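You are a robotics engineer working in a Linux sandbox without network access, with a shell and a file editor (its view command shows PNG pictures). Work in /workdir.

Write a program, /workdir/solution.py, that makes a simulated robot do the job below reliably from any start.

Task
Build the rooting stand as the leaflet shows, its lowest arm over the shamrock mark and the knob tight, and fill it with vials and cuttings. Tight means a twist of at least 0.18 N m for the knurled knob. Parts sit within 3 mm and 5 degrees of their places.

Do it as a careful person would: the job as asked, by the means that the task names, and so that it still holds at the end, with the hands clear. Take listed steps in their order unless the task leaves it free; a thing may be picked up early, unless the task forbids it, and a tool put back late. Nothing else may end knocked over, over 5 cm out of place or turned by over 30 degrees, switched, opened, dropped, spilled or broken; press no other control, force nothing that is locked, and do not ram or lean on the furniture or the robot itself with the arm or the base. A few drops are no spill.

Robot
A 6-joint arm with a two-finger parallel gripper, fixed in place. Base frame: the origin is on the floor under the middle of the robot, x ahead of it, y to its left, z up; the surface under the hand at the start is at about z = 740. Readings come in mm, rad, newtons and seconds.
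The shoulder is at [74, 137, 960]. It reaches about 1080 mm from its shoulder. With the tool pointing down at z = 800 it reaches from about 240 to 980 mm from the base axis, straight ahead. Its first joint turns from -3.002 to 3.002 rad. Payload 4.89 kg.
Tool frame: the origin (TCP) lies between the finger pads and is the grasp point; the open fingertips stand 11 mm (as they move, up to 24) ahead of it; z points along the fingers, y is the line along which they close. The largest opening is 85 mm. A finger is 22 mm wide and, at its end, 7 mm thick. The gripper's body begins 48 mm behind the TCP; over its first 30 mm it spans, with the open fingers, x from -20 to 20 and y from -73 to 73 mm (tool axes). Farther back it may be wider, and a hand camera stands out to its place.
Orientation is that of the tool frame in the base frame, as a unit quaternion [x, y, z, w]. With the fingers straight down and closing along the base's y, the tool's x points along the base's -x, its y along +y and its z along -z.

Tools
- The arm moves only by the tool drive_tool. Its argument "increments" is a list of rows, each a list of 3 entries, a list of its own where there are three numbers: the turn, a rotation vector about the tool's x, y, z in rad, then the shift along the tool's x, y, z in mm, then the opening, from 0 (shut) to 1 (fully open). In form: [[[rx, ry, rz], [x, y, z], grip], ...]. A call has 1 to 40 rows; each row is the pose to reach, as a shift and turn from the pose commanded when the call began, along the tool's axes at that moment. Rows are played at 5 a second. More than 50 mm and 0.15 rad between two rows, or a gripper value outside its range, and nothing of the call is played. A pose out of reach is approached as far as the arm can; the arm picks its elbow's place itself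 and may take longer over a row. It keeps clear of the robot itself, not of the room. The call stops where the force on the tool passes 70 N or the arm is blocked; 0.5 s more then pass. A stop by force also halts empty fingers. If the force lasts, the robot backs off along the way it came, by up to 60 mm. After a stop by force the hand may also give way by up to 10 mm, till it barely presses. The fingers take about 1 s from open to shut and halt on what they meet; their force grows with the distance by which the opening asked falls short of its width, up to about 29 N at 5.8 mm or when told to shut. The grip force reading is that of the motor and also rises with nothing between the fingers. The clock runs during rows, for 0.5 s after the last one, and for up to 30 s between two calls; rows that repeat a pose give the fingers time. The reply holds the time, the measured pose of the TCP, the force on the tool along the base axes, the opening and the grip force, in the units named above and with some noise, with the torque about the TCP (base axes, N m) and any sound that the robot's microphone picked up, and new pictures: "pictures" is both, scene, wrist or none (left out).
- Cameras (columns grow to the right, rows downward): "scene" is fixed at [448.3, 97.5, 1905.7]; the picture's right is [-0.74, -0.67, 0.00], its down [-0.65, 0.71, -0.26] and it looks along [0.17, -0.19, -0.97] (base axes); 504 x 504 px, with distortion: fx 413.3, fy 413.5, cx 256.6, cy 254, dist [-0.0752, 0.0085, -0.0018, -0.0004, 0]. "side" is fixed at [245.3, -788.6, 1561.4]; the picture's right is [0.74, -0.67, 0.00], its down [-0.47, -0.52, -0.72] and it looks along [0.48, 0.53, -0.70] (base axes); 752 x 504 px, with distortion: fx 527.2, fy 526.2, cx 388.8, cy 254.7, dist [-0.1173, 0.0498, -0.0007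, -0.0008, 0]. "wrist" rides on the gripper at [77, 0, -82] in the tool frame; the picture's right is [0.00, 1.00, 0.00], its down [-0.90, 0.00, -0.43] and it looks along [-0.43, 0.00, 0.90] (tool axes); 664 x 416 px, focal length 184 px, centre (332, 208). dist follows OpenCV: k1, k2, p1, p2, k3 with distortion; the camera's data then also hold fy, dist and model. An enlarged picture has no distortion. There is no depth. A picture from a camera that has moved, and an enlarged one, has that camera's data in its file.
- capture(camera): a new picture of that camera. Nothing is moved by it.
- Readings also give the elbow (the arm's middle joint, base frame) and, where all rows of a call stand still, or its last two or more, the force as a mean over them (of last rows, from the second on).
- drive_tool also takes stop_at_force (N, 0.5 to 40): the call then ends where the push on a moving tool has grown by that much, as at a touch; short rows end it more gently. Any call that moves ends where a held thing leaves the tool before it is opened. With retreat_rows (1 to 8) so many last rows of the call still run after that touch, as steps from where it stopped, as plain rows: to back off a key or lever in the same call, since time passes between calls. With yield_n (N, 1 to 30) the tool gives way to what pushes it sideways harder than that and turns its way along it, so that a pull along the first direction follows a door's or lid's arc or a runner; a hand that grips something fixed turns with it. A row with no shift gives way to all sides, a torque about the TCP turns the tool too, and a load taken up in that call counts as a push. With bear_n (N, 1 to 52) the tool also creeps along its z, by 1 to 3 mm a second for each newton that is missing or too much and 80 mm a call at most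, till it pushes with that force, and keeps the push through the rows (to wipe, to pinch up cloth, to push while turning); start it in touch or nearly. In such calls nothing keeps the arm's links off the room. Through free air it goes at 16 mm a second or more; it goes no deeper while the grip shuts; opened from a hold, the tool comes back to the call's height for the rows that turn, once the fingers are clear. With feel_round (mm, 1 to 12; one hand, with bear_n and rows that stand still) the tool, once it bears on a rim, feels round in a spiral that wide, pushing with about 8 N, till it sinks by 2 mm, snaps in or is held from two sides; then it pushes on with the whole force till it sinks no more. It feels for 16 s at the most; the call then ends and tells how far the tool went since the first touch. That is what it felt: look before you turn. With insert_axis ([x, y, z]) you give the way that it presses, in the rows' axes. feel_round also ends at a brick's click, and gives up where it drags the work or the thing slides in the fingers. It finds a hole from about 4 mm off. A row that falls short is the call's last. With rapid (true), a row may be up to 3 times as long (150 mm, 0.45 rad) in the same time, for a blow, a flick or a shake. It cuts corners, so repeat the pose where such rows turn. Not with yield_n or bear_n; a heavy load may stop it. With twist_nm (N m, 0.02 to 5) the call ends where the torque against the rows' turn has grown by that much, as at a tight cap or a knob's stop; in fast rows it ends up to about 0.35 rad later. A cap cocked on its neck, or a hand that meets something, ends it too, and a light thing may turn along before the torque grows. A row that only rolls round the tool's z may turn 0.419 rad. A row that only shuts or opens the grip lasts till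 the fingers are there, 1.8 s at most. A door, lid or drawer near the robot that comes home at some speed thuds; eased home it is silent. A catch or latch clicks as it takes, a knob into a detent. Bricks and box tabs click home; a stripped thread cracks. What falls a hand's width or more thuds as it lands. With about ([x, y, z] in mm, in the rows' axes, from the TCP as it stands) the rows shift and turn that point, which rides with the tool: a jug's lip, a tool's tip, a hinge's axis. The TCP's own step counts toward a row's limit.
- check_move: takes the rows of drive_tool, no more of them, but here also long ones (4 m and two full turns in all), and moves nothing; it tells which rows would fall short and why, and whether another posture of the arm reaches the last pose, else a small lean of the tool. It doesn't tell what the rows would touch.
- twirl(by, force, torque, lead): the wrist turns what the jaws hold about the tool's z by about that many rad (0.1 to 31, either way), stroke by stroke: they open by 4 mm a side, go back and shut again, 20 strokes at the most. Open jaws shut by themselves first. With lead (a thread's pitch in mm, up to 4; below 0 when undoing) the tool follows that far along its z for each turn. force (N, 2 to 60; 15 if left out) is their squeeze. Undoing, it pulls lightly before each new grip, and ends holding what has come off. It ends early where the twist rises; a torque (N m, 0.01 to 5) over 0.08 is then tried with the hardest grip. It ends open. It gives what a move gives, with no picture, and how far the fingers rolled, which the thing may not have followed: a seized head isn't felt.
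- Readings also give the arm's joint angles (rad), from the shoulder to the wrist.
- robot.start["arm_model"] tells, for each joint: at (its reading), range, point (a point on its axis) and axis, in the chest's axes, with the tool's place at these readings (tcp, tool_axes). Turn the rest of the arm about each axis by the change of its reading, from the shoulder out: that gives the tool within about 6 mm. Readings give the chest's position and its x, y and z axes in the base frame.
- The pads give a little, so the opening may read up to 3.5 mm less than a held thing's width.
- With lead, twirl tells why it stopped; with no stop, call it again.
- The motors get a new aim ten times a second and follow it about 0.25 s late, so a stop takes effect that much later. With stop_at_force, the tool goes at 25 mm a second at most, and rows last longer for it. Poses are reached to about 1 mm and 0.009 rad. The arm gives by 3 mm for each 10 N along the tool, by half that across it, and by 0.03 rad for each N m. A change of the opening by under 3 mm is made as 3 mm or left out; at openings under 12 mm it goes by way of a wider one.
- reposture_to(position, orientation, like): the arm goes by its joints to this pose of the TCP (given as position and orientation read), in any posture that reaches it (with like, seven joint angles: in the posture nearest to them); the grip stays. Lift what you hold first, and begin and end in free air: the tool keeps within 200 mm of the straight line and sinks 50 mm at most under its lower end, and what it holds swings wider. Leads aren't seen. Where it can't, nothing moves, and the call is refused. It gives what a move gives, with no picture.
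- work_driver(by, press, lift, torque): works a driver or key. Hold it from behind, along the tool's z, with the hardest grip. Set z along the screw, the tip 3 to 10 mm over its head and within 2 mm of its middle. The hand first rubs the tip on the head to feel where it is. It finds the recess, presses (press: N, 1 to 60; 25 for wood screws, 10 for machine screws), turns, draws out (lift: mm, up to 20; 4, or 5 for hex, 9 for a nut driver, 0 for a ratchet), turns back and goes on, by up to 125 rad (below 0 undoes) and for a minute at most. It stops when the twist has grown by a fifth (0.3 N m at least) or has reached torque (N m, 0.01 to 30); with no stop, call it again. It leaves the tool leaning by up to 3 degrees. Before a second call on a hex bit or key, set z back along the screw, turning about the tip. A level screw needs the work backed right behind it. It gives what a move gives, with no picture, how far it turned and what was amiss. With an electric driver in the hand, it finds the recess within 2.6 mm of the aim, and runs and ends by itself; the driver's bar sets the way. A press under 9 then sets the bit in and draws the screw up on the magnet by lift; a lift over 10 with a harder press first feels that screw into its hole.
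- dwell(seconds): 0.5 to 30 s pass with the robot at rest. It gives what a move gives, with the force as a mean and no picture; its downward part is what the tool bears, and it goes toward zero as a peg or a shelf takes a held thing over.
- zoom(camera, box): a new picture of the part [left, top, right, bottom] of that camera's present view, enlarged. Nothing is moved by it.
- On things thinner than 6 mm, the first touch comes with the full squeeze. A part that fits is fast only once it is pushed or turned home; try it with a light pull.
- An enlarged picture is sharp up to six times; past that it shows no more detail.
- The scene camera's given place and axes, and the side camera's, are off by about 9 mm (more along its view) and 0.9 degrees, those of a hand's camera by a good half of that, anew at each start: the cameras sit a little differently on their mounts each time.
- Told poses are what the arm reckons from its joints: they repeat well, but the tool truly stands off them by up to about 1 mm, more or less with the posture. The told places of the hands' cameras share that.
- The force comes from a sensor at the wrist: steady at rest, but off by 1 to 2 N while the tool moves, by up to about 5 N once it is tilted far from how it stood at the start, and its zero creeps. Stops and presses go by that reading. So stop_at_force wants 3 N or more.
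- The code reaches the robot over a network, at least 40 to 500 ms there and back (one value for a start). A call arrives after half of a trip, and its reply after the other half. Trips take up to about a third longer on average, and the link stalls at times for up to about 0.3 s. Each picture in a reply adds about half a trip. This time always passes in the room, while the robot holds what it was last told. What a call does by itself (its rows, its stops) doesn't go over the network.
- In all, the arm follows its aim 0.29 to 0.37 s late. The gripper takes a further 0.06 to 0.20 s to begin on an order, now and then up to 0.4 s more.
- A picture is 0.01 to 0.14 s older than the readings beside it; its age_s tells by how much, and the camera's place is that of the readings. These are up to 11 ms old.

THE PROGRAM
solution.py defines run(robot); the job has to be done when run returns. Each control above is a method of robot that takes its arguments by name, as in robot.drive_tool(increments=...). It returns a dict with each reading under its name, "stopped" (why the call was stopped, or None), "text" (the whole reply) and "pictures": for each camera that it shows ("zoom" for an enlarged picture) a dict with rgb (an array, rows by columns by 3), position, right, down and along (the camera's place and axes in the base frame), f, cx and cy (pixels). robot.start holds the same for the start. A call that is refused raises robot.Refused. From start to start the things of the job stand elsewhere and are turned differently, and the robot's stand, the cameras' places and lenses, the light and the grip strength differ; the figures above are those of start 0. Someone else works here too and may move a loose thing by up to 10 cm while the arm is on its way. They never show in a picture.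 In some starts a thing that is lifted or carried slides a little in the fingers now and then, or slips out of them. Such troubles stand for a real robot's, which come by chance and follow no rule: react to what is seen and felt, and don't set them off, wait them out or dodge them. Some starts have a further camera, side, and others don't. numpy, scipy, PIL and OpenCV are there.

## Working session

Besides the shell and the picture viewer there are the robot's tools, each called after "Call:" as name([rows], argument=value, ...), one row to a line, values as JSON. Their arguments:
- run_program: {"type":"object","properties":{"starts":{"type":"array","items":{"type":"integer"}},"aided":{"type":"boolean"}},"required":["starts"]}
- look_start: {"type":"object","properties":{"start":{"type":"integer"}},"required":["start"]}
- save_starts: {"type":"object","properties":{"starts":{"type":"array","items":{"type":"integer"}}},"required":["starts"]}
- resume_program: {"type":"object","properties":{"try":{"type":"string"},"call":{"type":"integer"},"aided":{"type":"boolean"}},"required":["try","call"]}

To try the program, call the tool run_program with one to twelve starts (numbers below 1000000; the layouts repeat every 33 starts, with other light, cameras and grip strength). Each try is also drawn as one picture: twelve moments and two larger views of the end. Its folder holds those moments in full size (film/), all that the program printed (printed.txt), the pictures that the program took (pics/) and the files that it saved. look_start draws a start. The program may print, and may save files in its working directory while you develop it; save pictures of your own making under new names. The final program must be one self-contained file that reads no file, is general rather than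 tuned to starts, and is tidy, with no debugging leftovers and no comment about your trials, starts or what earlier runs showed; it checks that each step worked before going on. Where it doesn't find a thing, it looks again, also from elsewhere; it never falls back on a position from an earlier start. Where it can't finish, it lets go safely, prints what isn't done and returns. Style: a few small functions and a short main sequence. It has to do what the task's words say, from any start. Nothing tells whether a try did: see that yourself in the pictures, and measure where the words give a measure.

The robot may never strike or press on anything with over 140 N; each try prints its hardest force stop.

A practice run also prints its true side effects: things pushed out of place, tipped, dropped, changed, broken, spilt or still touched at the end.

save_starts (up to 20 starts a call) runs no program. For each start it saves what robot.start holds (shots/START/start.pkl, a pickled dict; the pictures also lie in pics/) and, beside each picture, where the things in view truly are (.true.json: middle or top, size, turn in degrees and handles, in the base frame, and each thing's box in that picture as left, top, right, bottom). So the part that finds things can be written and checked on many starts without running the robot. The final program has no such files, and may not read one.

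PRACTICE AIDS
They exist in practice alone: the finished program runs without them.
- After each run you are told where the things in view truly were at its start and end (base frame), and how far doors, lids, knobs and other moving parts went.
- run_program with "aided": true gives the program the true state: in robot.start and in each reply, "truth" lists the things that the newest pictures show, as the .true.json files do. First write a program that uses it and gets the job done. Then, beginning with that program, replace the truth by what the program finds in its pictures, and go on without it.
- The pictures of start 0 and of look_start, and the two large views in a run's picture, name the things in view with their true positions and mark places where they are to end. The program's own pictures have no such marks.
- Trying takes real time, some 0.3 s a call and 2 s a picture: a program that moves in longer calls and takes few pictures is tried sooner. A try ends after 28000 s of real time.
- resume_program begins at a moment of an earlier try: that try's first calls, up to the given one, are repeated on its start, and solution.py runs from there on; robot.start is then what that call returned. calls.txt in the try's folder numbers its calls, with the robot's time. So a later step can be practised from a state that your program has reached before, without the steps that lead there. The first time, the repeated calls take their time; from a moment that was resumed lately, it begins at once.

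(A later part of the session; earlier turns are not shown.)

```bash
cd /workdir && cat dev/p5_hand.py dev/p9_job.py dev/main.py dev/p0_dev.py
```

```text
# ---------------------------------------------------------------- moving

OPEN = 85.0
SPARE = 14.0    # how much wider than a thing the fingers open


class Setback(Exception):
    """A step went wrong in a way that a fresh look and another try may mend."""


class Blocked(Setback):
    """The hand did not get where it was sent."""


class Unfinished(Exception):
    """The job cannot be finished."""


def line(start, end, step):
    """Poses on the straight way to end, no more than step mm apart."""
    move = unscrew(inv(start) @ end)
    count = int(max(norm(move[:3]) / step, norm(move[3:]) * 330 / step)) + 1
    return [start @ screw(move * k / count) for k in range(1, count + 1)]


def hand_spheres(opening):
    """The hand as spheres (x, y, z, radius) in the tool frame, with a little to spare except at the pads."""
    tip, half = fingertip(opening), opening / 2
    finger = [(x, half + 3.5, tip - back, 3.5) for x in (-8, 0, 8) for back in (3, 9, 16, 23, 30)]
    finger += [(x, half + out, tip - back, 8) for x in (-7, 7) for out, back in ((8, 30), (9, 40), (17, 44), (24, 52))]
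    finger += [(x, half * share + 12, tip * share - 77 + 32 * share, 9) for x in (-12, 12) for share in (0.3, 0.6, 0.85)]
    finger += [(0, 0.6 * half + 38, 0.5 * tip - 58, 16), (0, 58, -70 - half / 3, 16), (0, 36, -82, 22)]
    body = [(0, 0, z, 42) for z in (-105, -130, -155)] + [(0, 0, z, 57) for z in (-190, -228, -262)]
    body += [(80, 0, -90, 25), (52, 0, -106, 22)] + [(-47, y, z, 20) for y in (-8, 8) for z in (-77, -103)]
    return np.array(finger + [(x, -y, z, r) for x, y, z, r in finger] + body)


FOREARM = np.array([(0, -3, z, 64) for z in range(-375, 0, 25)] + [(0, y, 0, 80) for y in (0, 50)]
                   + [(0, y, -392, 84) for y in (0, 70, 140)])
WRIST = np.array([(-15, 0, 0, 66), (25, 0, 0, 66), (60, 0, 0, 58), (0, -40, 0, 68)])


class Hand:
    """The robot's controls in terms of tool poses.

    The load is the held thing, posed in the tool frame; lost is a thing that has left the fingers, where it did so.
    """

    def __init__(self, robot):
        self.robot, self.arm, self.camera = robot, Kinematics(robot.start), Camera()
        self.opening, self.load, self.lost = OPEN, None, None
        self.note(robot.start)

    def note(self, reply):
        self.pose = screw(np.r_[reply["position"], Rotation.from_quat(reply["orientation"]).as_rotvec()])
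        self.width, self.squeeze = reply["width"], reply["finger_force"]
        self.force, self.twist = np.array(reply["force"]), reply["wrist_torque"][2]
        press = reply.get("text", "").partition("hardest press")[2][:40]  # dev
        if press != getattr(self, "press", ""): self.press = press; trace("PRESS", press); print("PRESS", press)  # dev
        return reply

    @property
    def held(self):
        """The load in the base frame, as a list of one thing or none."""
        return [Thing(self.load.kind, self.pose @ self.load.pose)] if self.load else []

    @property
    def span(self):
        return self.width if self.load else self.opening

    def drive(self, moves, **options):
        rows = [[move[3:].tolist(), move[:3].tolist(), self.opening / OPEN] for move in moves]
        try:
            return self.note(self.robot.drive_tool(increments=rows, **options))
        except self.robot.Refused as refusal:
            raise Blocked(f"a move was refused: {refusal}") from None

    def play(self, poses, **options):
        """Drives through poses; returns why it was stopped, or None."""
        tolerance = 9
        for _ in range(20):
            moves = [unscrew(inv(self.pose) @ pose) for pose in poses[:40]]
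            moves = moves[:1] + list(itertools.takewhile(lambda move: norm(move[3:]) < 2.5, moves[1:]))
            idle, reply = self.force, self.drive(moves, **options)
            misses = np.array([unscrew(inv(pose) @ self.pose) for pose in poses[:len(moves)]])
            miss, alarm = misses[-1], "left the tool" in str(reply["stopped"])
            trace("  play", len(moves), *options.values(), reply["position"], "miss", miss[:3], np.degrees(miss[3:]), "F", self.force, "T", reply["wrist_torque"], "w", self.width, self.squeeze, "t", reply["clock"], reply["stopped"] or "", reply.get("sound") or "")  # dev
            if self.load and self.load.kind not in CUTTINGS and self.width < self.opening + 2:
                self.unload()
                raise Setback("it slipped out")
            if self.load and alarm:
                self.measure_load()
                nearest = norm(misses * (1, 1, 1, 330, 330, 330), axis=1).argmin()
                poses = [*line(self.pose, poses[nearest], 30), *poses[nearest + 1:]]
            elif reply["stopped"]:
                return reply["stopped"]
            elif norm(miss[:3]) < 4 and norm(miss[3:]) < 0.03:
                poses = poses[len(moves):]
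                if not len(poses):
                    return None
            elif norm(self.force - idle) > 8:
                self.drive([miss * min(1, 0.3 * norm(self.force - idle) / norm(miss[:3]), 0.1 / norm(miss[3:]))] * 2)
                break
            elif norm(miss[:3]) < tolerance:
                poses, tolerance = poses[len(moves) - 1:], 0
            else:
                break
        trace("SHORT", reply["text"].split("chest axes")[-1][50:].replace("\n", " | "))  # dev
        return "fell short"

    def glide(self, path):
        if self.play([*path, path[-1], path[-1]]):
            raise Blocked("the way was blocked")

    def move(self, *poses, step=30):
        """Straight moves through free air."""
        self.glide([pose for start, end in zip((self.pose, *poses), poses) for pose in line(start, end, step)])

    def feel(self, pose, step, force):
        """A straight move that ends at a touch; returns whether it did."""
        return bool(self.play(line(self.pose, pose, step), stop_at_force=force))

    def unload(self):
        """Gives up the load; the fingers open with the next move."""
        self.lost, self.load, self.opening = self.held[0], None, min(self.opening + 9 + SPARE, OPEN)

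    def set_fingers(self, opening):
        self.opening = opening
        for _ in range(3):
            before = self.width
            self.play([self.pose] * 3)
            if abs(self.width - before) < 1:
                break

    def mean_squeeze(self):
        return np.mean([self.note(self.robot.dwell(seconds=0.5))["finger_force"] for _ in range(6)])

    def pinch(self, opening):
        """Closes on something soft in stages, a little further each time, until it is just felt; else opens again."""
        wide, least = self.opening, opening - 1.5
        for _ in range(6):
            for self.opening in [step for step in (opening + 7, opening + 3.5) if step < wide - 3.2] + [opening]:
                self.play([self.pose] * 3)
            felt, arrived = self.mean_squeeze() > 0.4, self.width < opening + 1.2
            trace("pinch", opening, self.width, felt)  # dev
            if felt and arrived:
                return
            self.set_fingers(wide)
            opening = max(opening - 0.5 * arrived, least)

    def measure_load(self, views=()):
        """Corrects the held thing's pose in the fingers, where it may have slid or swung."""
        views, (start,) = views or [self.shoot(self.pose[:3, 3], 30, True)], self.held

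        def refit(pose, slack, reaches):
            return fit(Thing(start.kind, pose), views, slack, reaches=reaches, held=True)

        best = refit(start.pose, (2, 0.3, 2, 0.5, 2 if start.kind in CUTTINGS else 0.8, 0.5), (3, 2, 1))
        narrow = best.support  # dev
        if best.support < (0.8 if start.kind in CUTTINGS else 0.6):
            guesses = [refit(shift(z=-drop) @ self.pose @ turn("y", swing) @ self.load.pose, (5, 0.5, 5, 2, 12, 2), (8, 4, 2, 1))
                       for drop, swing in ((0, 0), (7, 0), (0, -15), (0, 15), (0, -30), (0, 30))]
            rival = max(guesses, key=lambda guess: guess.support)
            best = rival if rival.support > max(best.support + 0.12, 0.55) else best
        change = unscrew(inv(self.pose) @ best.pose @ inv(self.load.pose))  # dev
        trace("load", narrow, best.support, (inv(self.pose) @ best.pose - self.load.pose)[:3, 3], np.degrees(change[3:]))  # dev
        doubtful = best.support < 0.5 or norm(best.middle - start.middle) > 8
        if doubtful and self.squeeze < 0.6 and self.mean_squeeze() < 0.25:
            self.unload()
            raise Setback("the fingers are empty")
        if best.support > 0.3:
            self.load.pose = inv(self.pose) @ best.pose

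    def sees(self, tool, points, screens):
        """The share of some points that the camera would see from a tool pose, past the gripper and its load."""
        view = View(self.robot.start["pictures"]["wrist"], self.camera, tool, self.span)
        return unhidden(view, points, [*screens, *(Thing(load.kind, tool @ self.load.pose) for load in self.held)]).mean()

    def shoot(self, centre=None, radius=None, fingers=False):
        """A view of a ball of some radius and perhaps of what the fingers hold, or else of all that lies ahead."""
        box, size = np.array([132.0, 0, 532, 250]), np.array([664, 416])
        if centre is not None:
            corners, focal = [], self.robot.start["pictures"]["wrist"]["f"]
            for middle, reach in [(centre, radius)] + [(apply(self.pose, 14 * UP)[0], 38)] * fingers:
                local = apply(inv(self.pose @ self.camera.mount), middle)[0]
                depth = max(local[2], 1)
                corners += [focal * (local[:2] + side * reach * norm(local) / depth) / depth for side in (-1, 1)]
            half = size / 2 * np.clip((np.ptp(corners, axis=0) / size).max(), 1 / 6, 1)
            middle = np.clip((np.min(corners, 0) + np.max(corners, 0) + size) / 2, half, size - half)
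            box = np.r_[middle - half, middle + half]
        picture = self.robot.zoom(camera="wrist", box=box.tolist())["pictures"]["zoom"]
        keep(picture, self)  # dev
        return View(picture, self.camera, self.pose, self.width)


class Room:
    """The free room among some things, above a floor."""

    def __init__(self, arm, things, floor):
        self.arm, self.floor = arm, floor
        self.tree = cKDTree(np.vstack([np.zeros((1, 3))] + [thing.cloud for thing in things]), 32, balanced_tree=False)

    def gaps(self, tools, opening, load=None):
        """For tool poses: the least gap (negative where blocked or out of reach), and how awkward each is."""
        angles, hand = self.arm.joints(tools), hand_spheres(opening)
        if load is not None:
            points = np.unique((load.cloud / 8).round(), axis=0) * 8
            hand = np.vstack([hand, np.insert(points, 3, 5, axis=1)])
        heights = tools[:, 2, :3] @ hand[:, :3].T + tools[:, 2, 3:] - hand[:, 3] - self.floor
        least, cost = np.where(np.isnan(angles[:, 0]), -99, heights.min(1)), np.zeros(len(tools))
        free = least > -2
        if free.any():
            parts = (FOREARM, WRIST, hand)
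            centres = np.hstack([apply(frame, part[:, :3]) for frame, part in zip(self.arm.frames(angles[free]), parts)])
            radii, gaps = np.vstack(parts)[:, 3], centres[..., 2] - self.floor
            for group, reach in ((radii < 10, 32), (radii >= 10, 110)):
                gaps[:, group] = np.minimum(gaps[:, group], self.tree.query(centres[:, group], distance_upper_bound=reach)[0])
            least[free] = (gaps - radii).min(1)
            crowding = np.clip(1 - (gaps - radii) / np.clip(2 * radii, 5, 30), 0, 2) ** 3
            cost[free] = crowding.sum(1) + 2 * self.arm.strain(angles[free])
        return least, cost

    def cost(self, stages, gap):
        """How awkward tool poses are, summed over stages of (poses, opening); infinite where the gap is too small."""
        total = np.zeros(len(stages[0][0]))
        for tools, opening in stages:
            alive = np.isfinite(total)
            least, cost = self.gaps(tools[alive], opening)
            total[alive] += np.where(least > gap, cost / len(stages), np.inf)
        return total

    def swing(self, start, end, step):
        """Poses no more than step mm apart: straight on where that needs no turn, else as the joints would go."""
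        ends = self.arm.joints(np.array([start, end]))
        straight = np.allclose(start[:3, :3], end[:3, :3]) and np.isfinite(self.arm.joints(np.array(line(start, end, 10)))).all()
        if straight or np.isnan(ends).any():
            return np.array(line(start, end, step))
        poses = self.arm.frames(np.linspace(*ends, 200))[2]
        moves = inv(poses[:-1]) @ poses[1:]
        way = np.maximum(norm(moves[:, :3, 3], axis=1), 330 * Rotation.from_matrix(moves[:, :3, :3]).magnitude())
        way = np.r_[0, np.cumsum(way + 1e-9)]
        shares = np.interp(np.linspace(0, way[-1], int(way[-1] / step) + 2), way, np.linspace(0, 1, 200))[1:]
        return self.arm.frames(ends[0] + np.outer(shares, ends[1] - ends[0]))[2]

    def through(self, stops, step):
        return np.vstack([stops[:1], *(self.swing(a, b, step) for a, b in zip(stops, stops[1:]) if not np.allclose(a, b))])

    def lifted(self, pose, height):
        """A pose raised to a height, straight up if the arm can reach that."""
        rise, inward = max(height - pose[2, 3], 0), (self.arm.shoulder - pose[:3, 3]) * (1, 1, 0)
        options = [shift(*rise * UP + share * inward) @ pose for share in (0, 0.05, -0.1, 0.1, -0.2, 0.2, 0.3)]
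        return next((option for option in options if not np.isnan(self.arm.joints(option)).any()), pose)

    def route(self, start, end, opening, load, headroom):
        """A path from start to end: up, across above headroom and down, bent at random where that is too tight."""
        ends = np.array([start, end])
        end_gaps = self.gaps(ends, opening, load)[0]

        def rated(stops):
            path = self.through(stops, 10)
            gaps, away = self.gaps(path, opening, load)[0], norm(path[:, None, :3, 3] - ends[:, :3, 3], axis=2)
            lack = np.minimum(0.9 * end_gaps.clip(-6) - 1 + 0.1 * away, 25).min(1) - gaps
            return (lack.clip(0, 45) ** 2).sum() + (headroom - stops[2:4, 2, 3]).clip(0).sum(), gaps.min(), stops

        best = (np.inf,)
        for trial in range(300):
            if trial < 8:
                stops = np.array([start, start, *(self.lifted(pose, headroom + 50 * trial) for pose in ends), end, end])
            else:
                stops, size = best[2].copy(), CHANCE.choice((12, 30, 70))
                stops[CHANCE.integers(1, 5)] @= screw(CHANCE.normal(size=6) * np.repeat((size, size / 400), 3))
            best = min(best, rated(stops), key=lambda rating: rating[0])
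            if best[0] <= trial / 2:
                break
        trace("  route", trial, best[0], best[1], end_gaps) if trial > 7 else 0  # dev
        if best[1] < min(end_gaps.min() - 1.5, 1):
            raise Blocked("there is no free way")
        return self.through(best[2], 45)


# ---------------------------------------------------------------- the job

# From the foot up: each part, the height of its seat over the table, and its turn from the shamrock.
STACK = (("collar", 26, 0), ("sleeve", 38, 0), ("arm", 78, 0), ("spacer", 90, 0), ("arm", 106, 90),
         ("spacer", 118, 0), ("arm", 134, 180), ("spacer", 146, 0), ("arm", 162, 270), ("washer", 174, 0),
         ("knob", 183, 0))


def leaflet_steps(foot):
    """The stack from the foot up, then a vial in each arm, then a cutting in each vial."""
    base = Step("foot", None, None, 0)
    base.thing = foot
    stack = [Step(kind, base, shift(z=height) @ turn("z", yaw), foot.shape.high[2] - height) for kind, height, yaw in STACK]
    vials = [Step("vial", arm, shift(75, 0, -48), 60) for arm in stack if arm.kind == "arm"]
    return stack + vials + [Step(kind, vial, shift(z=72), 33) for kind, vial in zip(CUTTINGS * 2, vials)]


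def explore(bench):
    """Maps the table and returns the foot."""
    for _ in range(4):
        try:
            bench.get_bearings()
            return bench.stand[0]
        except Setback as setback:
            trouble = setback
            trace("SETBACK", trouble)  # dev
    raise Unfinished(trouble)


def review(bench, steps):
    """Looks the filled stand over, and puts back any cutting that is no longer in place, and its vial."""
    views = bench.round_views(bench.stand[0].middle + 40 * UP, 330, 160)
    bench.refit_stand(views)
    for cutting in [step for step in steps if step.kind in CUTTINGS and not is_seated(bench, step, views)]:
        bench.stand = [part for part in bench.stand if part not in (cutting.thing, cutting.host.thing)]
        for step in (cutting.host, cutting):
            bench.hand.lost, step.thing = step.thing, None
            do_step(bench, step)


def withdraw(bench):
    """Lays down what is held and takes the hand clear of the table."""
    with contextlib.suppress(Setback):
        if bench.hand.load:
            put_down(bench)
    with contextlib.suppress(Setback):
        if bench.hand.load:
            let_go(bench.hand)
        bench.travel(bench.polar(bench.facing, 480, 420) @ pointing(180, 0))


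def run(robot):
    global _BENCH  # dev
    bench, steps = Bench(Hand(robot)), []
    _BENCH = bench  # dev
    try:
        steps = leaflet_steps(explore(bench))
        for step in steps:
            do_step(bench, step)
        review(bench, steps)
        print("The stand is built and filled.")
    except (Unfinished, Setback, robot.Refused) as reason:
        missing = ", ".join(step.kind for step in steps if not step.thing) or "the check of the stand"
        print(f"Stopped, as {reason}. Not done: {missing if steps else 'the whole job'}.")
    withdraw(bench)
import pickle, time
_LOG = open('trace.txt', 'w'); _KEPT = []; _T0 = time.time()
def _fmt(x):
    import numpy as np
    if isinstance(x, np.ndarray): return str(np.round(x, 2).tolist())
    if isinstance(x, (float, np.floating)): return '%.2f' % x
    if isinstance(x, (list, tuple)): return '[' + ' '.join(map(_fmt, x)) + ']'
    return str(x)
def trace(*a):
    _LOG.write('%4d ' % (time.time() - _T0) + ' '.join(map(_fmt, a)) + '\n'); _LOG.flush()
def keep(picture, hand):
    import cv2
    d = dict(picture); d['rgb'] = cv2.imencode('.png', picture['rgb'])[1]
    b = globals().get('_BENCH'); n = len(_KEPT); _KEPT.append(0)
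    st = None if b is None else dict(level=b.level, stand=[(t.kind, t.pose) for t in b.stand], loose=[(t.kind, t.pose) for t in b.loose], boards=[(t.kind, t.pose) for t in b.boards or ()])
    with open('views%d.pkl' % (n // 70), 'ab') as f:
        pickle.dump(dict(n=n, pic=d, tool=hand.pose, width=hand.width, mount=hand.camera.mount, grey=hand.camera.grey, load=hand.load and (hand.load.kind, hand.load.pose), state=st), f)
    trace('view', n)
```

```bash
cd /workdir && grep -n "STEP 21\|STEP 20\|STEP 19\|STEP 18\|STEP 17\|STEP 16" runs/053_start106/trace.txt; cat runs/053_start106/printed.txt | tail -30
```

```text
575:1671 STEP 16 purple 0
628:1753 STEP 17 spider 0
669:1817 STEP 18 purple 0
708:1928 STEP 18 purple 1
719:1945 STEP 18 purple 2
729:1961 STEP 18 purple 3
4 arm things are not where they were
twist 0.27 4
18 purple it did not go home
18 purple the fingers are empty
The stand is built and filled.
```

```bash
cd /workdir && cat dev/p7_plan.py dev/p2_shapes.py
```

```text
# ---------------------------------------------------------------- choosing grips

BACK = 45.0     # how far from a thing the hand stands before and after gripping it
DETOUR = 12.0   # the cost of putting a thing down for another grip


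def pad_chord(grip, width, wall):
    """How much of the wall's line of contact is sure to lie on the pads."""
    heights = np.arange(wall[0], wall[1], 0.25)
    lines = np.stack(np.broadcast_arrays(np.array([[-1.0], [1.0]]), 0, heights), -1)
    x, _, z = np.moveaxis(apply(inv(grip), lines), -1, 0)
    return 0.25 * ((abs(x) < 11) & (z < fingertip(width)) & (z > fingertip(width) - 36)).all(0).sum()


def arm_spots(by_faces):
    """Where the fingers may close on an arm's edges or faces, and at what cost."""
    if not by_faces:
        return [(shift(place), place / 40) for place in range(0, 61, 15)]
    return [(shift(place, 0, 6) @ turn("x", roll) @ shift(z=-17.8), abs(place - 36) / 20)
            for place in (20, 36, 52) for roll in (-90, 90)]


class Hold:
    """The grips for a kind of thing as tool poses in its frame, the best first.

    The pads close across width on the wall between two heights, their lowest corner at one of the given heights.
    A cutting's soft plug is only just squeezed. An arm is taken by its faces only to lay it flat.
    """

    def __init__(self, kind, width, wall, heights, best_tilts, spare=SPARE, by_faces=False):
        self.width, self.opening, self.by_faces, options = width, width + spare, by_faces, []
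        self.shut = width - (1.3 if kind in CUTTINGS else 9)
        self.spins = turn("z", np.arange(0, 360, 360 if kind == "arm" else 12))
        for tilt, height, depth in itertools.product(range(-126, 127, 9), heights, (0, -3, -6, 4)):
            side = 1 if tilt >= 0 else -1
            corner = shift(side * (min(0.23 * (abs(tilt) - 48), 9) + depth), 0, height)
            grip = corner @ pointing(0, tilt) @ shift(11 * side, 0, -fingertip(width))
            chord, cost = pad_chord(grip, width, wall), abs(np.subtract(best_tilts, tilt)).min() / 50
            if kind == "arm" and depth == 0:
                options += [(spot @ turn("z", way) @ grip, cost + extra) for spot, extra in arm_spots(by_faces) for way in (0, 180)]
            elif kind != "arm" and chord >= 3:
                options.append((grip, cost + 8 / min(chord, 12) + ((depth / 3) ** 2 if kind in CUTTINGS else abs(depth) / 8)))
        grips, costs = map(np.array, zip(*options))
        spheres = hand_spheres(width)
        squeeze = spheres[:, 3] - cKDTree(SHAPES[kind].cloud).query(apply(grips, spheres[:, :3]))[0]
        costs += np.clip(squeeze - 0.7, 0, None).sum(1) / 3
        self.grips, self.costs = grips[np.argsort(costs)], np.sort(costs)


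GRIPS = {"collar": (44, (0, 6.5), [1.5], [54]), "washer": (31.6, (1, 8), [1.5], [45]),
         "spacer": (28, (1, 15), [3], [50]), "sleeve": (28, (1, 39), [14, 24], [54]),
         "knob": (31.6, (0, 17), [6], [0]), "arm": (35.6, (0, 12), [1.5], [45]), "vial": (30, (60, 72), [62], [0]),
         "spider": (26, (0, 13.5), [2], [-72, 85]), "purple": (26, (0, 13.5), [2], [-72, 85])}
HOLDS = {kind: Hold(kind, *grip) for kind, grip in GRIPS.items()}
REVERSIBLE = ("sleeve", "spacer", "washer", "arm")


class Step:
    """A thing to put on the stand: its seat on an earlier step's thing, and how far above the seat it comes free."""

    def __init__(self, kind, host, seat, way):
        self.kind, self.host, self.seat, self.way = kind, host, seat, way
        self.thing, self.tries, self.searches = None, 0, 0

    @property
    def target(self):
        return self.host.thing.pose @ self.seat


def raised(poses, height):
    return shift(z=height) @ poses


def backed(poses, way=BACK):
    return poses @ shift(z=-way)


def frames_of(thing):
    """The poses that describe a thing equally well; the first spin has the y axis level."""
    poses = [thing.pose]
    if thing.kind in REVERSIBLE and thing.pose[2, 2] < 0.7:
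        poses.append(thing.pose @ shift(z=thing.shape.high[2]) @ turn("x", 180))
    if thing.kind != "arm":
        poses = [pose @ turn("z", bearing(pose[2, :2])) for pose in poses]
    return np.vstack([pose @ HOLDS[thing.kind].spins for pose in poses])


def holds_for(kind):
    """The usual grips, then those of last resort."""
    yield HOLDS[kind]
    yield Hold(kind, *GRIPS[kind], spare=6)
    if kind == "arm":
        yield Hold(kind, 12, (0, 35.6), [18], [0], by_faces=True)


def pick_costs(bench, room, tools, width, opening, gap=0.3):
    stages = [(tools, width)] + [(backed(tools, way), opening) for way in (0, 20, BACK)]
    return room.cost(stages + [(raised(tools, height), width) for height in (20, BACK)], gap) + bench.distrust(tools)


def place_costs(bench, room, step, tools, gap=0.3):
    width = HOLDS[step.kind].width
    stages = [(raised(tools, height), width) for height in np.linspace(0, step.way + 15, 3 + int(step.way / 40))]
    costs = room.cost(stages + [(backed(tools, way), width + SPARE) for way in (0, 20, BACK)], gap)
    if step.kind == "knob":
        costs[(norm(tools[:, :2, 3] - step.target[:2, 3], axis=1) > 2.5) | (tools[:, 2, 2] > -0.997)] = np.inf
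    return costs + bench.distrust(tools)


def pairs(frames, grips):
    return (frames[:, None] @ grips).reshape(-1, 4, 4)


def choose_pick(bench, things, hold, step):
    """The thing, frame and grip of the best way to take one of some things, for a step or for none."""
    room, best, placing = bench.room(), (np.inf, None, None, None), np.zeros(1)
    rooms = [bench.room(without=thing) for thing in things]
    for first in range(0, len(hold.grips), 10):
        grips, costs = hold.grips[first:first + 10], hold.costs[first:first + 10]
        if costs[0] + 1 > best[0]:
            break
        if step:
            placing = place_costs(bench, room, step, pairs(step.target @ hold.spins, grips)).reshape(-1, len(grips)).min(0)
        for thing, around in zip(things, rooms):
            frames = frames_of(thing)
            totals = pick_costs(bench, around, pairs(frames, grips), hold.width, hold.opening).reshape(-1, len(grips))
            totals += costs + np.minimum(placing, DETOUR) + 20 * max(0.7 - thing.support, 0)
            i, j = np.unravel_index(totals.argmin(), totals.shape)
            if totals[i, j] < best[0]:
                best = (totals[i, j], thing, frames[i], grips[j])
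                note = (thing.kind, thing.middle.round(), "cost", best[0], "grip", costs[j], "place", placing[j % len(placing)], "tilt", round(bearing([-grips[j, 2, 2], grips[j, 2, 0]])), "at", grips[j, :3, 3].round())  # dev
    if best[1]: trace("choice", *note)  # dev
    return best[1:]


def choose_pull(bench, thing):
    """A tool pose with the shut fingertips on a low thing's top, and the pose to pull it to."""
    room, outward = bench.room(without=thing), bearing(thing.middle - bench.hand.arm.shoulder)
    body = apply(thing.pose, thing.shape.solids[0].filling(8))
    top = body[body[:, 2] > body[:, 2].max() - 1]
    if top[0, 2] > bench.level + 35:
        return None, None
    spots = 0.8 * (top - top.mean(0))
    k, heading, tilt = grid(range(len(spots)), (-40, -20, 0, 20, 40), (45, 55, 65))
    tools = shift(*(top.mean(0) + spots[k]).T) @ pointing(outward + heading, tilt) @ shift(11, 0, -fingertip(0))
    costs = pick_costs(bench, room, tools, 0, 0) + norm(spots[k], axis=1) / 15
    for length, way in itertools.product((110, 60), outward + np.array((0, -25, 25, -50, 50, -80, 80))):
        pull = turn("z", way) @ shift(-length) @ turn("z", -way)
        totals = costs + pick_costs(bench, room, pull @ tools, 0, 0)
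        swept = body + np.linspace(0.3, 1, 6)[:, None, None] * pull[:3, 3]
        if np.isfinite(totals.min()) and room.tree.query(swept)[0].min() > 8:
            return tools[totals.argmin()], pull @ tools[totals.argmin()]
    return None, None


# ---------------------------------------------------------------- the things

def circle(radius, z, x=0.0, first=0, last=360):
    angle = np.radians(np.arange(first, last + 1e-6, 10))
    return np.c_[x + radius * np.cos(angle), radius * np.sin(angle), np.full(len(angle), z)]


def oblong(half_x, half_y, z):
    return np.array([[1, 1, 0], [-1, 1, 0], [-1, -1, 0], [1, -1, 0], [1, 1, 0]]) * [half_x, half_y, 0] + [0.0, 0.0, z]


def lathe(*profile):
    return [circle(radius, z) for radius, z in profile]


def along(loop, spacing):
    """Evenly spaced points on a closed loop, and the loop's direction at each."""
    sides = np.diff(loop, axis=0)
    ends = np.cumsum(norm(sides, axis=1))
    count = int(np.clip(ends[-1] / spacing, 8, 120))
    way = (np.arange(count) + 0.5) * ends[-1] / count
    k = np.searchsorted(ends, way)
    heading = sides[k] / norm(sides[k], axis=1, keepdims=True)
    return loop[k + 1] - heading * (ends[k] - way)[:, None], heading


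class Solid:
    """A convex piece of a thing, in one colour; a crisp one has a true outline."""

    def __init__(self, colour, loops, crisp=True):
        self.colour, self.crisp, self.corners = colour, crisp, np.vstack(loops)
        self.faces = np.unique(ConvexHull(self.corners).equations.round(4), axis=0)
        self.low, self.high = self.corners.min(0), self.corners.max(0)

    def depth(self, points):
        """How far inside the points lie; negative outside."""
        return -(points @ self.faces[:, :3].T + self.faces[:, 3]).max(-1)

    def crossing(self, eye, points, margin):
        """Where the rays from eye enter the solid, 1 being at the points; infinite for a miss."""
        rate = (points - eye) @ self.faces[:, :3].T
        with np.errstate(divide="ignore", invalid="ignore"):
            reach = (margin - self.faces[:, :3] @ eye - self.faces[:, 3]) / rate
        enter, leave = np.where(rate < 0, reach, 0).max(1), np.where(rate >= 0, reach, np.inf).min(1)
        return np.where(enter < leave, enter, np.inf)

    def filling(self, spacing):
        """Points spread through the solid and over its surface."""
        steps = np.maximum(np.ceil((self.high - self.low) / spacing).astype(int), 1) + 1
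        points = np.stack(grid(*map(np.linspace, self.low, self.high, steps)), -1)
        points = points[self.depth(points) > -0.7 * spacing]
        for _ in range(3):
            beyond = points @ self.faces[:, :3].T + self.faces[:, 3]
            points = points - np.maximum(beyond.max(1), 0)[:, None] * self.faces[beyond.argmax(1), :3]
        return points


class Shape:
    """Solids and holes in a thing's own frame: z up, the origin under its middle."""

    def __init__(self, solids, holes=(), spacing=3.0):
        self.solids, self.holes, self.colour = solids, holes, solids[0].colour
        self.cloud = np.vstack([solid.filling(spacing) for solid in solids])
        self.low, self.high = self.cloud.min(0), self.cloud.max(0)
        self.middle, self.radius = (self.low + self.high) / 2, norm(self.high - self.low) / 2


def ring(colour, bore, *profile):
    return Shape([Solid(colour, lathe(*profile))], [lathe((bore, 1), (bore, profile[-1][1] - 1))])


def cutting(colour):
    return Shape([Solid("oak", lathe((13, 0), (13, 13.5))), Solid("oak", lathe((7, -11), (9.2, 0))),
                  Solid("stem", lathe((2, -33), (2, -11))),
                  Solid(colour, lathe((3, 14), (20, 40), (22, 58), (10, 68)), crisp=False)])


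def arm_outline(z):
    return np.vstack([circle(17.7, z, 75, -90, 90), oblong(17.5, 17.9, z)[1:3]])


def shamrock_leaf(direction):
    lobes = [circle(3.8, z, 11.7) + [0, y, 0] for y in (-3.7, 3.7) for z in (26, 26.1)] + [[[2, 0, 26]]]
    return Solid("green", [apply(shift(49) @ turn("z", direction), np.vstack(lobes))])


SHAPES = {
    "foot": Shape([Solid("marble", lathe((75, 0), (75, 23), (72, 26))),
                   Solid("post", [oblong(6, 6, 26), oblong(6, 6, 175.5), oblong(4, 4, 181.5)]),
                   Solid("post", lathe((4, 181.5), (4, 194.5), (3, 195.5))),
                   *map(shamrock_leaf, (68, 180, -68))], spacing=4.0),
    "collar": ring("brass", 9.7, (22, 0), (22, 6.5), (19, 9.5), (15, 11.3), (10, 12)),
    "washer": ring("brass", 9.6, (14.7, 0), (15.7, 1), (15.7, 8), (14.7, 9)),
    "sleeve": ring("green", 9, (13, 0), (14, 1), (14, 39), (13, 40)),
    "spacer": ring("green", 9, (13, 0), (14, 1), (14, 15), (13, 16)),
    "knob": Shape([Solid("green", lathe((15.6, 0), (16, 14.8), (14, 20), (4, 23.2)))]),
    "arm": Shape([Solid("oak", [arm_outline(0), arm_outline(12)])],
                 [[oblong(6.5, 6.5, 0.5), oblong(6.5, 6.5, 11.5)], [circle(12.7, 0.5, 75), circle(12.7, 11.5, 75)]]),
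    "vial": Shape([Solid("blue", lathe((15, 60), (15, 72))), Solid("blue", lathe((10.3, 0), (13, 60)))]),
    "spider": cutting("leaf"),
    "purple": cutting("purple"),
    "tall rack": Shape([Solid("wood", [oblong(130, 28, 0), oblong(130, 28, 42)])], spacing=5.0),
    "low rack": Shape([Solid("wood", [oblong(117.5, 28, 0), oblong(117.5, 28, 32)])], spacing=5.0),
    "leaflet": Shape([Solid("paper", [apply(turn("y", -30) @ shift(z=148.5) @ turn("y", 90), oblong(148.5, 210, z))
                                      for z in (0, -3)])], spacing=8.0),
}
RACKS, CUTTINGS = ("tall rack", "low rack"), ("spider", "purple")
PARTS = {"arm": 4, "collar": 1, "washer": 1, "sleeve": 1, "spacer": 3, "knob": 1, "vial": 4}
COUNTS = {**PARTS, "spider": 2, "purple": 2}


class Thing:
    """A shape in a pose. Its support tells how well pictures match it; an odd one does not rest flat on the table."""

    def __init__(self, kind, pose, odd=False):
        self.kind, self.shape, self.pose, self.support = kind, SHAPES[kind], pose, 0.0
        self.odd = odd or kind in CUTTINGS

    @property
    def middle(self):
        return apply(self.pose, self.shape.middle)[0]

    @property
    def cloud(self):
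        return apply(self.pose, self.shape.cloud)

    def depth(self, points):
        """How far inside the thing's firm solids the points lie."""
        return np.max([solid.depth(apply(inv(self.pose), points)) for solid in self.shape.solids if solid.crisp], 0)
```

```bash
cd /workdir && sed -n 669,800p runs/053_start106/trace.txt | cut -c1-260
```

```text
1817 STEP 18 purple 0
1818 choice purple [485.0, 409.0, 754.0] cost 1.26 grip 0.88 place 0.24 tilt 81 at [-14.0, 0.0, 17.0]
1818   route 16 0.00 23.70 [23.7, 38.79]
1822   play 31 [456.70 350.50 901.00] miss [0.7, 0.45, 0.72] [-0.01, 0.3, -0.21] F [-0.2, 0.5, 0.4] T [-0.07 -0.01 0.01] w 40.50 0.00 t 1217.70  
1822 view 141
1822 homing 0.83 True [-0.36, -0.23, -0.22] []
1822   route 9 0.00 22.38 [38.79, 23.97]
1824   play 8 [487.10 413.40 813.70] miss [-0.49, -0.09, -0.79] [-0.05, -0.28, -0.05] F [0.1, 0.7, 0.5] T [-0.10 0.02 0.00] w 40.50 0.00 t 1220.50  
1825 view 142
1825 homing 0.85 True [-0.38, -0.29, -0.64] []
1826   play 3 [486.50 409.70 797.00] miss [0.12, 0.43, 0.68] [0.08, -0.23, -0.14] F [0.0, 0.7, 0.6] T [-0.11 0.01 0.01] w 40.50 0.00 t 1222.20  
1827   play 8 5 [484.20 407.20 768.00] miss [0.2, -0.07, -0.12] [-0.22, 0.11, 0.45] F [0.2, -0.1, 0.2] T [0.00 0.02 0.00] w 40.50 0.00 t 1224.70  
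1828   play 3 [484.30 407.20 768.00] miss [0.04, 0.09, -0.01] [-0.0, 0.0, -0.0] F [-0.1, 0.2, 0.1] T [-0.04 0.00 0.01] w 31.20 0.00 t 1226.30  
1828   play 3 [484.30 407.20 768.00] miss [0.0, -0.0, 0.0] [-0.0, 0.0, -0.0] F [-0.1, 0.1, 0.5] T [-0.02 0.00 0.00] w 28.40 0.10 t 1227.80  
1829   play 3 [484.30 407.20 768.10] miss [-0.01, -0.0, -0.1] [-0.0, 0.0, -0.0] F [0.0, 0.0, 0.8] T [-0.01 0.02 0.00] w 24.80 1.10 t 1229.20  
1836 pinch 24.70 24.80 True
1838   play 9 12 [484.40 407.30 812.80] miss [0.17, 0.05, 0.28] [-0.07, 0.1, -0.09] F [0.2, 0.7, -0.5] T [-0.12 0.04 -0.02] w 24.80 0.90 t 1238.90  
1839 view 143
1839 load 0.96 0.96 [-0.31, -0.11, -0.06] [0.02, 1.0, 0.1]
1840   route 8 0.00 21.58 [21.58, 240.23]
1847   play 29 [334.20 433.20 1210.90] miss [0.12, -1.67, 0.68] [-0.09, 0.02, -0.02] F [-1.0, 0.9, -0.2] T [-0.18 -0.03 0.11] w 24.80 0.20 t 1246.50  
1851   play 17 [288.10 517.50 1036.30] miss [-0.12, 0.33, 0.57] [0.08, 0.02, -0.02] F [-2.3, 0.1, 0.9] T [-0.02 0.06 0.31] w 24.40 0.00 t 1250.70  
1852 view 144
1853   play 5 [326.90 548.80 999.80] miss [-0.01, -0.04, -0.45] [0.08, 0.02, -0.02] F [-2.4, -0.3, 1.0] T [0.00 0.07 0.32] w 24.40 0.10 t 1253.00  
1854 view 145
1856   play 8 [240.10 525.70 999.60] miss [0.35, -0.22, 0.33] [0.08, 0.02, -0.02] F [-2.3, -0.5, 1.7] T [0.11 0.10 0.31] w 24.40 0.10 t 1255.70  
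1857 view 146
1859 stand 0.56 [0.96, -0.27, -0.02] 0.44
1859 host 0.00 [0.0, 0.0, 0.0] [0.0, -0.0, 0.0]
1859 load 0.39 0.68 [-0.38, -0.22, -2.44] [-0.11, 11.32, 0.35]
1862   play 6 [289.80 512.80 999.60] miss [-0.54, -0.12, -0.31] [0.05, 0.13, -0.17] F [-1.9, 0.8, 0.8] T [-0.07 -0.03 0.23] w 24.40 0.00 t 1259.00  
1881   play 25 3.50 [289.50 512.50 968.20] miss [19.99, 0.21, -7.96] [-0.18, -0.13, 0.17] F [-1.6, 0.4, 1.2] T [-0.07 -0.03 0.23] w 24.40 0.30 t 1262.50 stopped in row 14: the force on the tool changed by as much as was asked; the commanded pose now lies on th
1881 slid [-0.2, 0.19, 23.21] [0.3, -0.4, 0.4]
1892   play 2 [289.70 512.30 969.30] miss [0.15, -0.15, 0.1] [-0.24, -0.2, 0.13] F [-1.9, 0.6, 0.8] T [-0.05 -0.03 0.25] w 24.40 0.00 t 1263.80  
1907   play 14 3.50 [289.80 512.60 968.40] miss [20.19, -0.25, -7.98] [-0.18, -0.13, 0.17] F [-1.9, 0.8, 1.1] T [-0.08 -0.04 0.23] w 24.40 0.00 t 1265.10 stopped in row 3: the force on the tool changed by as much as was asked; the commanded pose now lies on th
1907 slid [0.1, 0.29, 23.41] [0.0, 0.0, 0.3]
1918   play 2 [289.80 512.50 969.70] miss [0.32, 0.01, -0.02] [0.1, -0.1, -0.52] F [-1.7, 0.9, 0.5] T [-0.10 -0.02 0.21] w 24.40 0.10 t 1266.30  
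1928   play 7 15 [289.10 512.30 1002.70] miss [-0.22, 0.71, 0.26] [-0.0, 0.0, -0.0] F [-1.8, 0.7, 0.0] T [-0.16 -0.02 0.21] w 24.40 0.00 t 1268.50  
1928 SETBACK it did not go home
1928 STEP 18 purple 1
1930   play 10 [296.10 510.80 1038.40] miss [-0.21, 0.3, -0.52] [0.05, 0.1, 0.44] F [-0.6, 2.5, -1.8] T [-0.40 0.12 0.23] w 24.40 0.00 t 1271.50  
1931 view 147
1933   play 5 [340.60 491.30 1005.40] miss [0.34, 0.04, 0.32] [0.01, -0.17, 0.03] F [-1.0, 2.8, -0.7] T [-0.33 -0.02 0.32] w 24.40 0.30 t 1273.60  
1934 view 148
1937   play 8 [277.00 555.00 1005.40] miss [0.29, 0.06, 0.24] [0.05, -0.05, -0.3] F [-0.4, 2.5, -0.3] T [-0.27 -0.02 0.24] w 24.40 0.00 t 1276.40  
1937 view 149
1938 stand 0.57 [-0.54, -0.56, -0.08] -0.14
1938 host 0.00 [0.0, 0.0, -0.0] [-0.0, -0.0, 0.0]
1938 load 0.31 0.31 [0.79, -0.1, 0.82] [0.04, 0.18, 0.11]
1945 SETBACK the fingers are empty
1945 STEP 18 purple 2
1949   play 16 [346.50 459.10 978.00] miss [0.79, -0.19, 0.17] [-0.01, 0.08, 0.11] F [1.6, 1.0, -1.7] T [0.05 0.22 0.15] w 48.40 0.10 t 1288.80  
1949 view 150
1951   play 11 [194.00 581.30 990.50] miss [-0.86, 0.26, 0.68] [0.23, -0.04, 0.02] F [0.1, 0.5, 0.4] T [-0.08 0.01 -0.01] w 48.40 0.10 t 1292.10  
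1952 view 151
1954   play 15 [238.80 470.30 990.50] miss [0.36, 0.22, 0.68] [0.16, -0.03, 0.03] F [-0.2, 0.5, 0.2] T [-0.09 -0.02 0.00] w 48.40 0.20 t 1296.20  
1955 view 152
1957   play 15 [350.20 517.40 991.80] miss [-0.06, -0.85, -0.62] [-0.25, -0.07, -0.34] F [-0.5, -0.2, 0.6] T [0.01 -0.07 -0.01] w 48.40 0.00 t 1300.30  
1957 view 153
1961 map [[foot [311.0, 433.0, 838.0] 0.57] [collar [311.0, 433.0, 772.0] 0.00] [sleeve [311.0, 433.0, 798.0] 0.00] [arm [275.0, 423.0, 824.0] 0.94] [spacer [311.0, 433.0, 838.0] 0.00] [arm [321.0, 397.0, 852.0] 0.91] [spacer [311.0, 433.0, 866.0] 0.00] [arm [
1961 STEP 18 purple 3
1962 choice purple [240.0, 508.0, 755.0] cost 7.00 grip 4.96 place 1.16 tilt 99 at [-22.0, 0.0, 9.0]
1966   play 17 [342.00 559.20 920.30] miss [0.16, -0.05, -0.3] [-0.24, -0.32, 0.26] F [-1.2, -0.3, 1.3] T [0.06 -0.04 0.10] w 40.50 0.10 t 1308.80  
1967 view 154
1967 homing 0.96 True [-0.34, 1.04, -0.16] []
1967   route 11 0.00 20.61 [61.65, 20.61]
1970   play 25 [223.80 536.90 815.10] miss [0.34, -0.32, 0.22] [0.17, -0.18, -0.09] F [-1.2, -0.6, 1.7] T [0.13 -0.02 0.10] w 40.50 0.10 t 1315.00  
1971 view 155
1971 homing 0.86 True [-0.06, 0.39, -0.71] []
1972   play 3 [228.30 532.70 800.30] miss [-0.44, 0.09, 0.28] [0.02, 0.44, 0.13] F [-1.4, -0.3, 1.2] T [0.06 -0.08 0.10] w 40.50 0.10 t 1316.80  
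1973   play 8 5 [236.50 521.80 773.70] miss [-0.68, -0.03, 0.17] [0.07, -0.36, 0.11] F [-1.1, 0.3, 1.4] T [-0.01 -0.02 0.07] w 40.50 0.00 t 1319.20  
1974   play 3 [236.50 521.80 773.70] miss [0.0, 0.0, 0.0] [0.0, -0.0, -0.0] F [-0.7, -0.2, 1.3] T [0.03 0.02 0.08] w 31.20 0.00 t 1320.90  
1974   play 3 [236.40 521.80 773.70] miss [0.05, 0.08, -0.03] [0.0, -0.0, -0.0] F [-0.8, -0.3, 1.4] T [0.06 0.02 0.08] w 28.40 0.10 t 1322.30  
1976   play 3 [236.50 521.80 773.70] miss [-0.05, -0.08, 0.03] [0.0, -0.0, -0.0] F [-1.2, -0.5, 1.5] T [0.10 -0.03 0.11] w 24.80 0.90 t 1323.70  
1982 pinch 24.70 24.80 True
1983 aside [-17.32, 10.0, 4.0]
1987   play 6 8 [219.00 531.30 778.20] miss [0.61, -0.25, -0.31] [0.0, -0.0, -0.0] F [-0.5, -0.8, 1.0] T [0.12 0.03 0.07] w 24.80 1.30 t 1333.70  
1989   play 10 12 [219.10 531.80 823.00] miss [-0.51, 0.19, 0.02] [0.0, -0.0, -0.0] F [-1.3, -0.6, 1.0] T [0.08 -0.07 0.09] w 24.80 1.20 t 1336.50  
1990 view 156
1990 load 0.84 0.84 [-0.51, -0.08, 0.97] [-0.01, 0.44, 0.04]
1995   play 21 [281.30 525.70 1027.70] miss [-0.33, -0.81, 0.25] [-0.27, 0.06, -0.02] F [-2.6, -1.5, 1.0] T [-0.07 0.23 0.42] w 24.80 1.40 t 1342.10  
1996 view 157
1999   play 5 [311.10 563.90 984.30] miss [-0.36, 0.27, -0.43] [0.38, 0.02, 0.09] F [-2.9, -1.5, 0.9] T [-0.08 0.22 0.45] w 24.80 1.20 t 1344.30  
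1999 view 158
2002   play 9 [231.20 523.30 985.30] miss [0.68, -0.11, -0.48] [-0.01, -0.05, -0.45] F [-2.8, -1.2, 1.4] T [-0.02 0.24 0.42] w 24.80 1.50 t 1347.30  
2003 view 159
2003 stand 0.31 [-0.02, -0.74, -0.01] -0.01
2003 host 0.00 [0.0, -0.0, 0.0] [-0.0, -0.0, 0.0]
2004 load 0.41 0.41 [-0.3, -0.06, 0.47] [-0.01, 0.37, 0.04]
2007   play 5 [279.90 526.00 990.10] miss [0.08, 0.42, 0.57] [-0.05, -0.02, 0.15] F [-2.4, -1.3, 0.6] T [-0.12 0.18 0.36] w 24.80 1.30 t 1350.10  
2021   play 25 3.50 [280.60 526.80 936.60] miss [-0.06, -0.57, 0.15] [-0.06, 0.12, 0.23] F [-2.2, -1.9, 1.6] T [-0.02 0.23 0.36] w 24.80 1.10 t 1355.90  
2021 slid [0.58, 0.12, 1.66] [0.2, -0.6, 1.0]
2030   play 3 [280.50 526.80 936.60] miss [0.01, 0.09, -0.04] [0.01, -0.14, -0.08] F [-2.1, -1.6, 1.2] T [-0.05 0.22 0.36] w 47.60 0.10 t 1357.80  
2031   play 3 [280.50 526.80 936.60] miss [0.0, 0.0, 0.0] [-0.0, -0.0, 0.0] F [-2.1, -1.8, 1.2] T [-0.04 0.22 0.37] w 47.60 0.10 t 1359.20  
2032   play 7 [259.60 566.90 930.40] miss [0.01, 0.41, -0.64] [0.0, 0.0, -0.0] F [-2.1, -1.2, 0.8] T [-0.08 0.18 0.33] w 47.60 0.20 t 1361.50  
2033 view 160
2033 seated purple 1 0.42 [0.03, -0.26, -0.08] [-0.06, 0.12, 0.0]
2036   play 23 [334.60 368.30 1056.00] miss [-0.34, 0.58, -0.69] [0.49, 0.24, 0.11] F [0.3, 1.8, -1.5] T [-0.22 0.10 0.13] w 47.60 0.00 t 1367.30  
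2038   play 7 [362.20 346.90 1068.70] miss [0.41, -0.6, -0.37] [-0.26, -0.17, -0.16] F [0.8, 0.2, -1.5] T [0.12 0.09 0.03] w 47.60 0.00 t 1369.50  
2038 view 161
2041   play 11 [256.60 467.20 1083.50] miss [0.17, 0.07, 0.28] [-0.28, -0.16, 0.15] F [0.4, 0.1, 0.2] T [-0.02 0.06 0.00] w 47.60 0.00 t 1372.90  
2042 view 162
2043   play 9 [232.10 414.30 1078.00] miss [-0.27, -0.41, -0.5] [-0.41, 0.2, -0.07] F [-0.3, -0.4, 0.8] T [0.04 -0.01 0.02] w 47.60 0.10 t 1375.80  
2044 view 163
2046   play 9 [277.20 379.80 1084.50] miss [0.07, -0.05, -0.72] [-0.02, 0.26, -0.11] F [-0.1, 0.2, 0.5] T [-0.05 0.00 0.00] w 47.60 0.10 t 1378.70  
2046 view 164
2049   play 15 [364.20 400.00 1083.70] miss [0.04, 0.39, 0.08] [-0.16, 0.28, 0.12] F [-0.1, 0.1, 1.1] T [-0.05 -0.01 0.00] w 47.60 0.00 t 1382.80  
2050 view 165
2051   play 10 [209.70 432.00 1068.50] miss [0.39, -0.24, -0.11] [0.11, 0.03, 0.04] F [-1.0, -3.0, 1.7] T [0.27 0.14 0.31] w 47.60 0.00 t 1385.90  
2052 view 166
2055 stand 0.67 [0.53, 1.22, 0.25] -0.03
2055 seated spider 6 0.58 [0.25, 0.66, 0.01] [0.28, -0.06, 0.05]
2055 seated purple 6 0.92 [-0.2, -0.18, 0.0] [-0.1, 0.01, -0.02]
2055 seated spider 6 0.91 [0.18, -0.65, -0.34] [-0.44, -0.11, -0.03]
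2055 seated purple 6 0.80 [0.5, -1.22, -0.02] [-0.51, -0.28, -0.17]
2060   play 21 [370.00 366.80 1159.60] miss [-0.33, 0.29, 0.29] [-0.1, -0.05, -0.03] F [-0.9, 0.4, 0.4] T [-0.09 -0.12 -0.01] w 47.60 0.10 t 1393.70  
```

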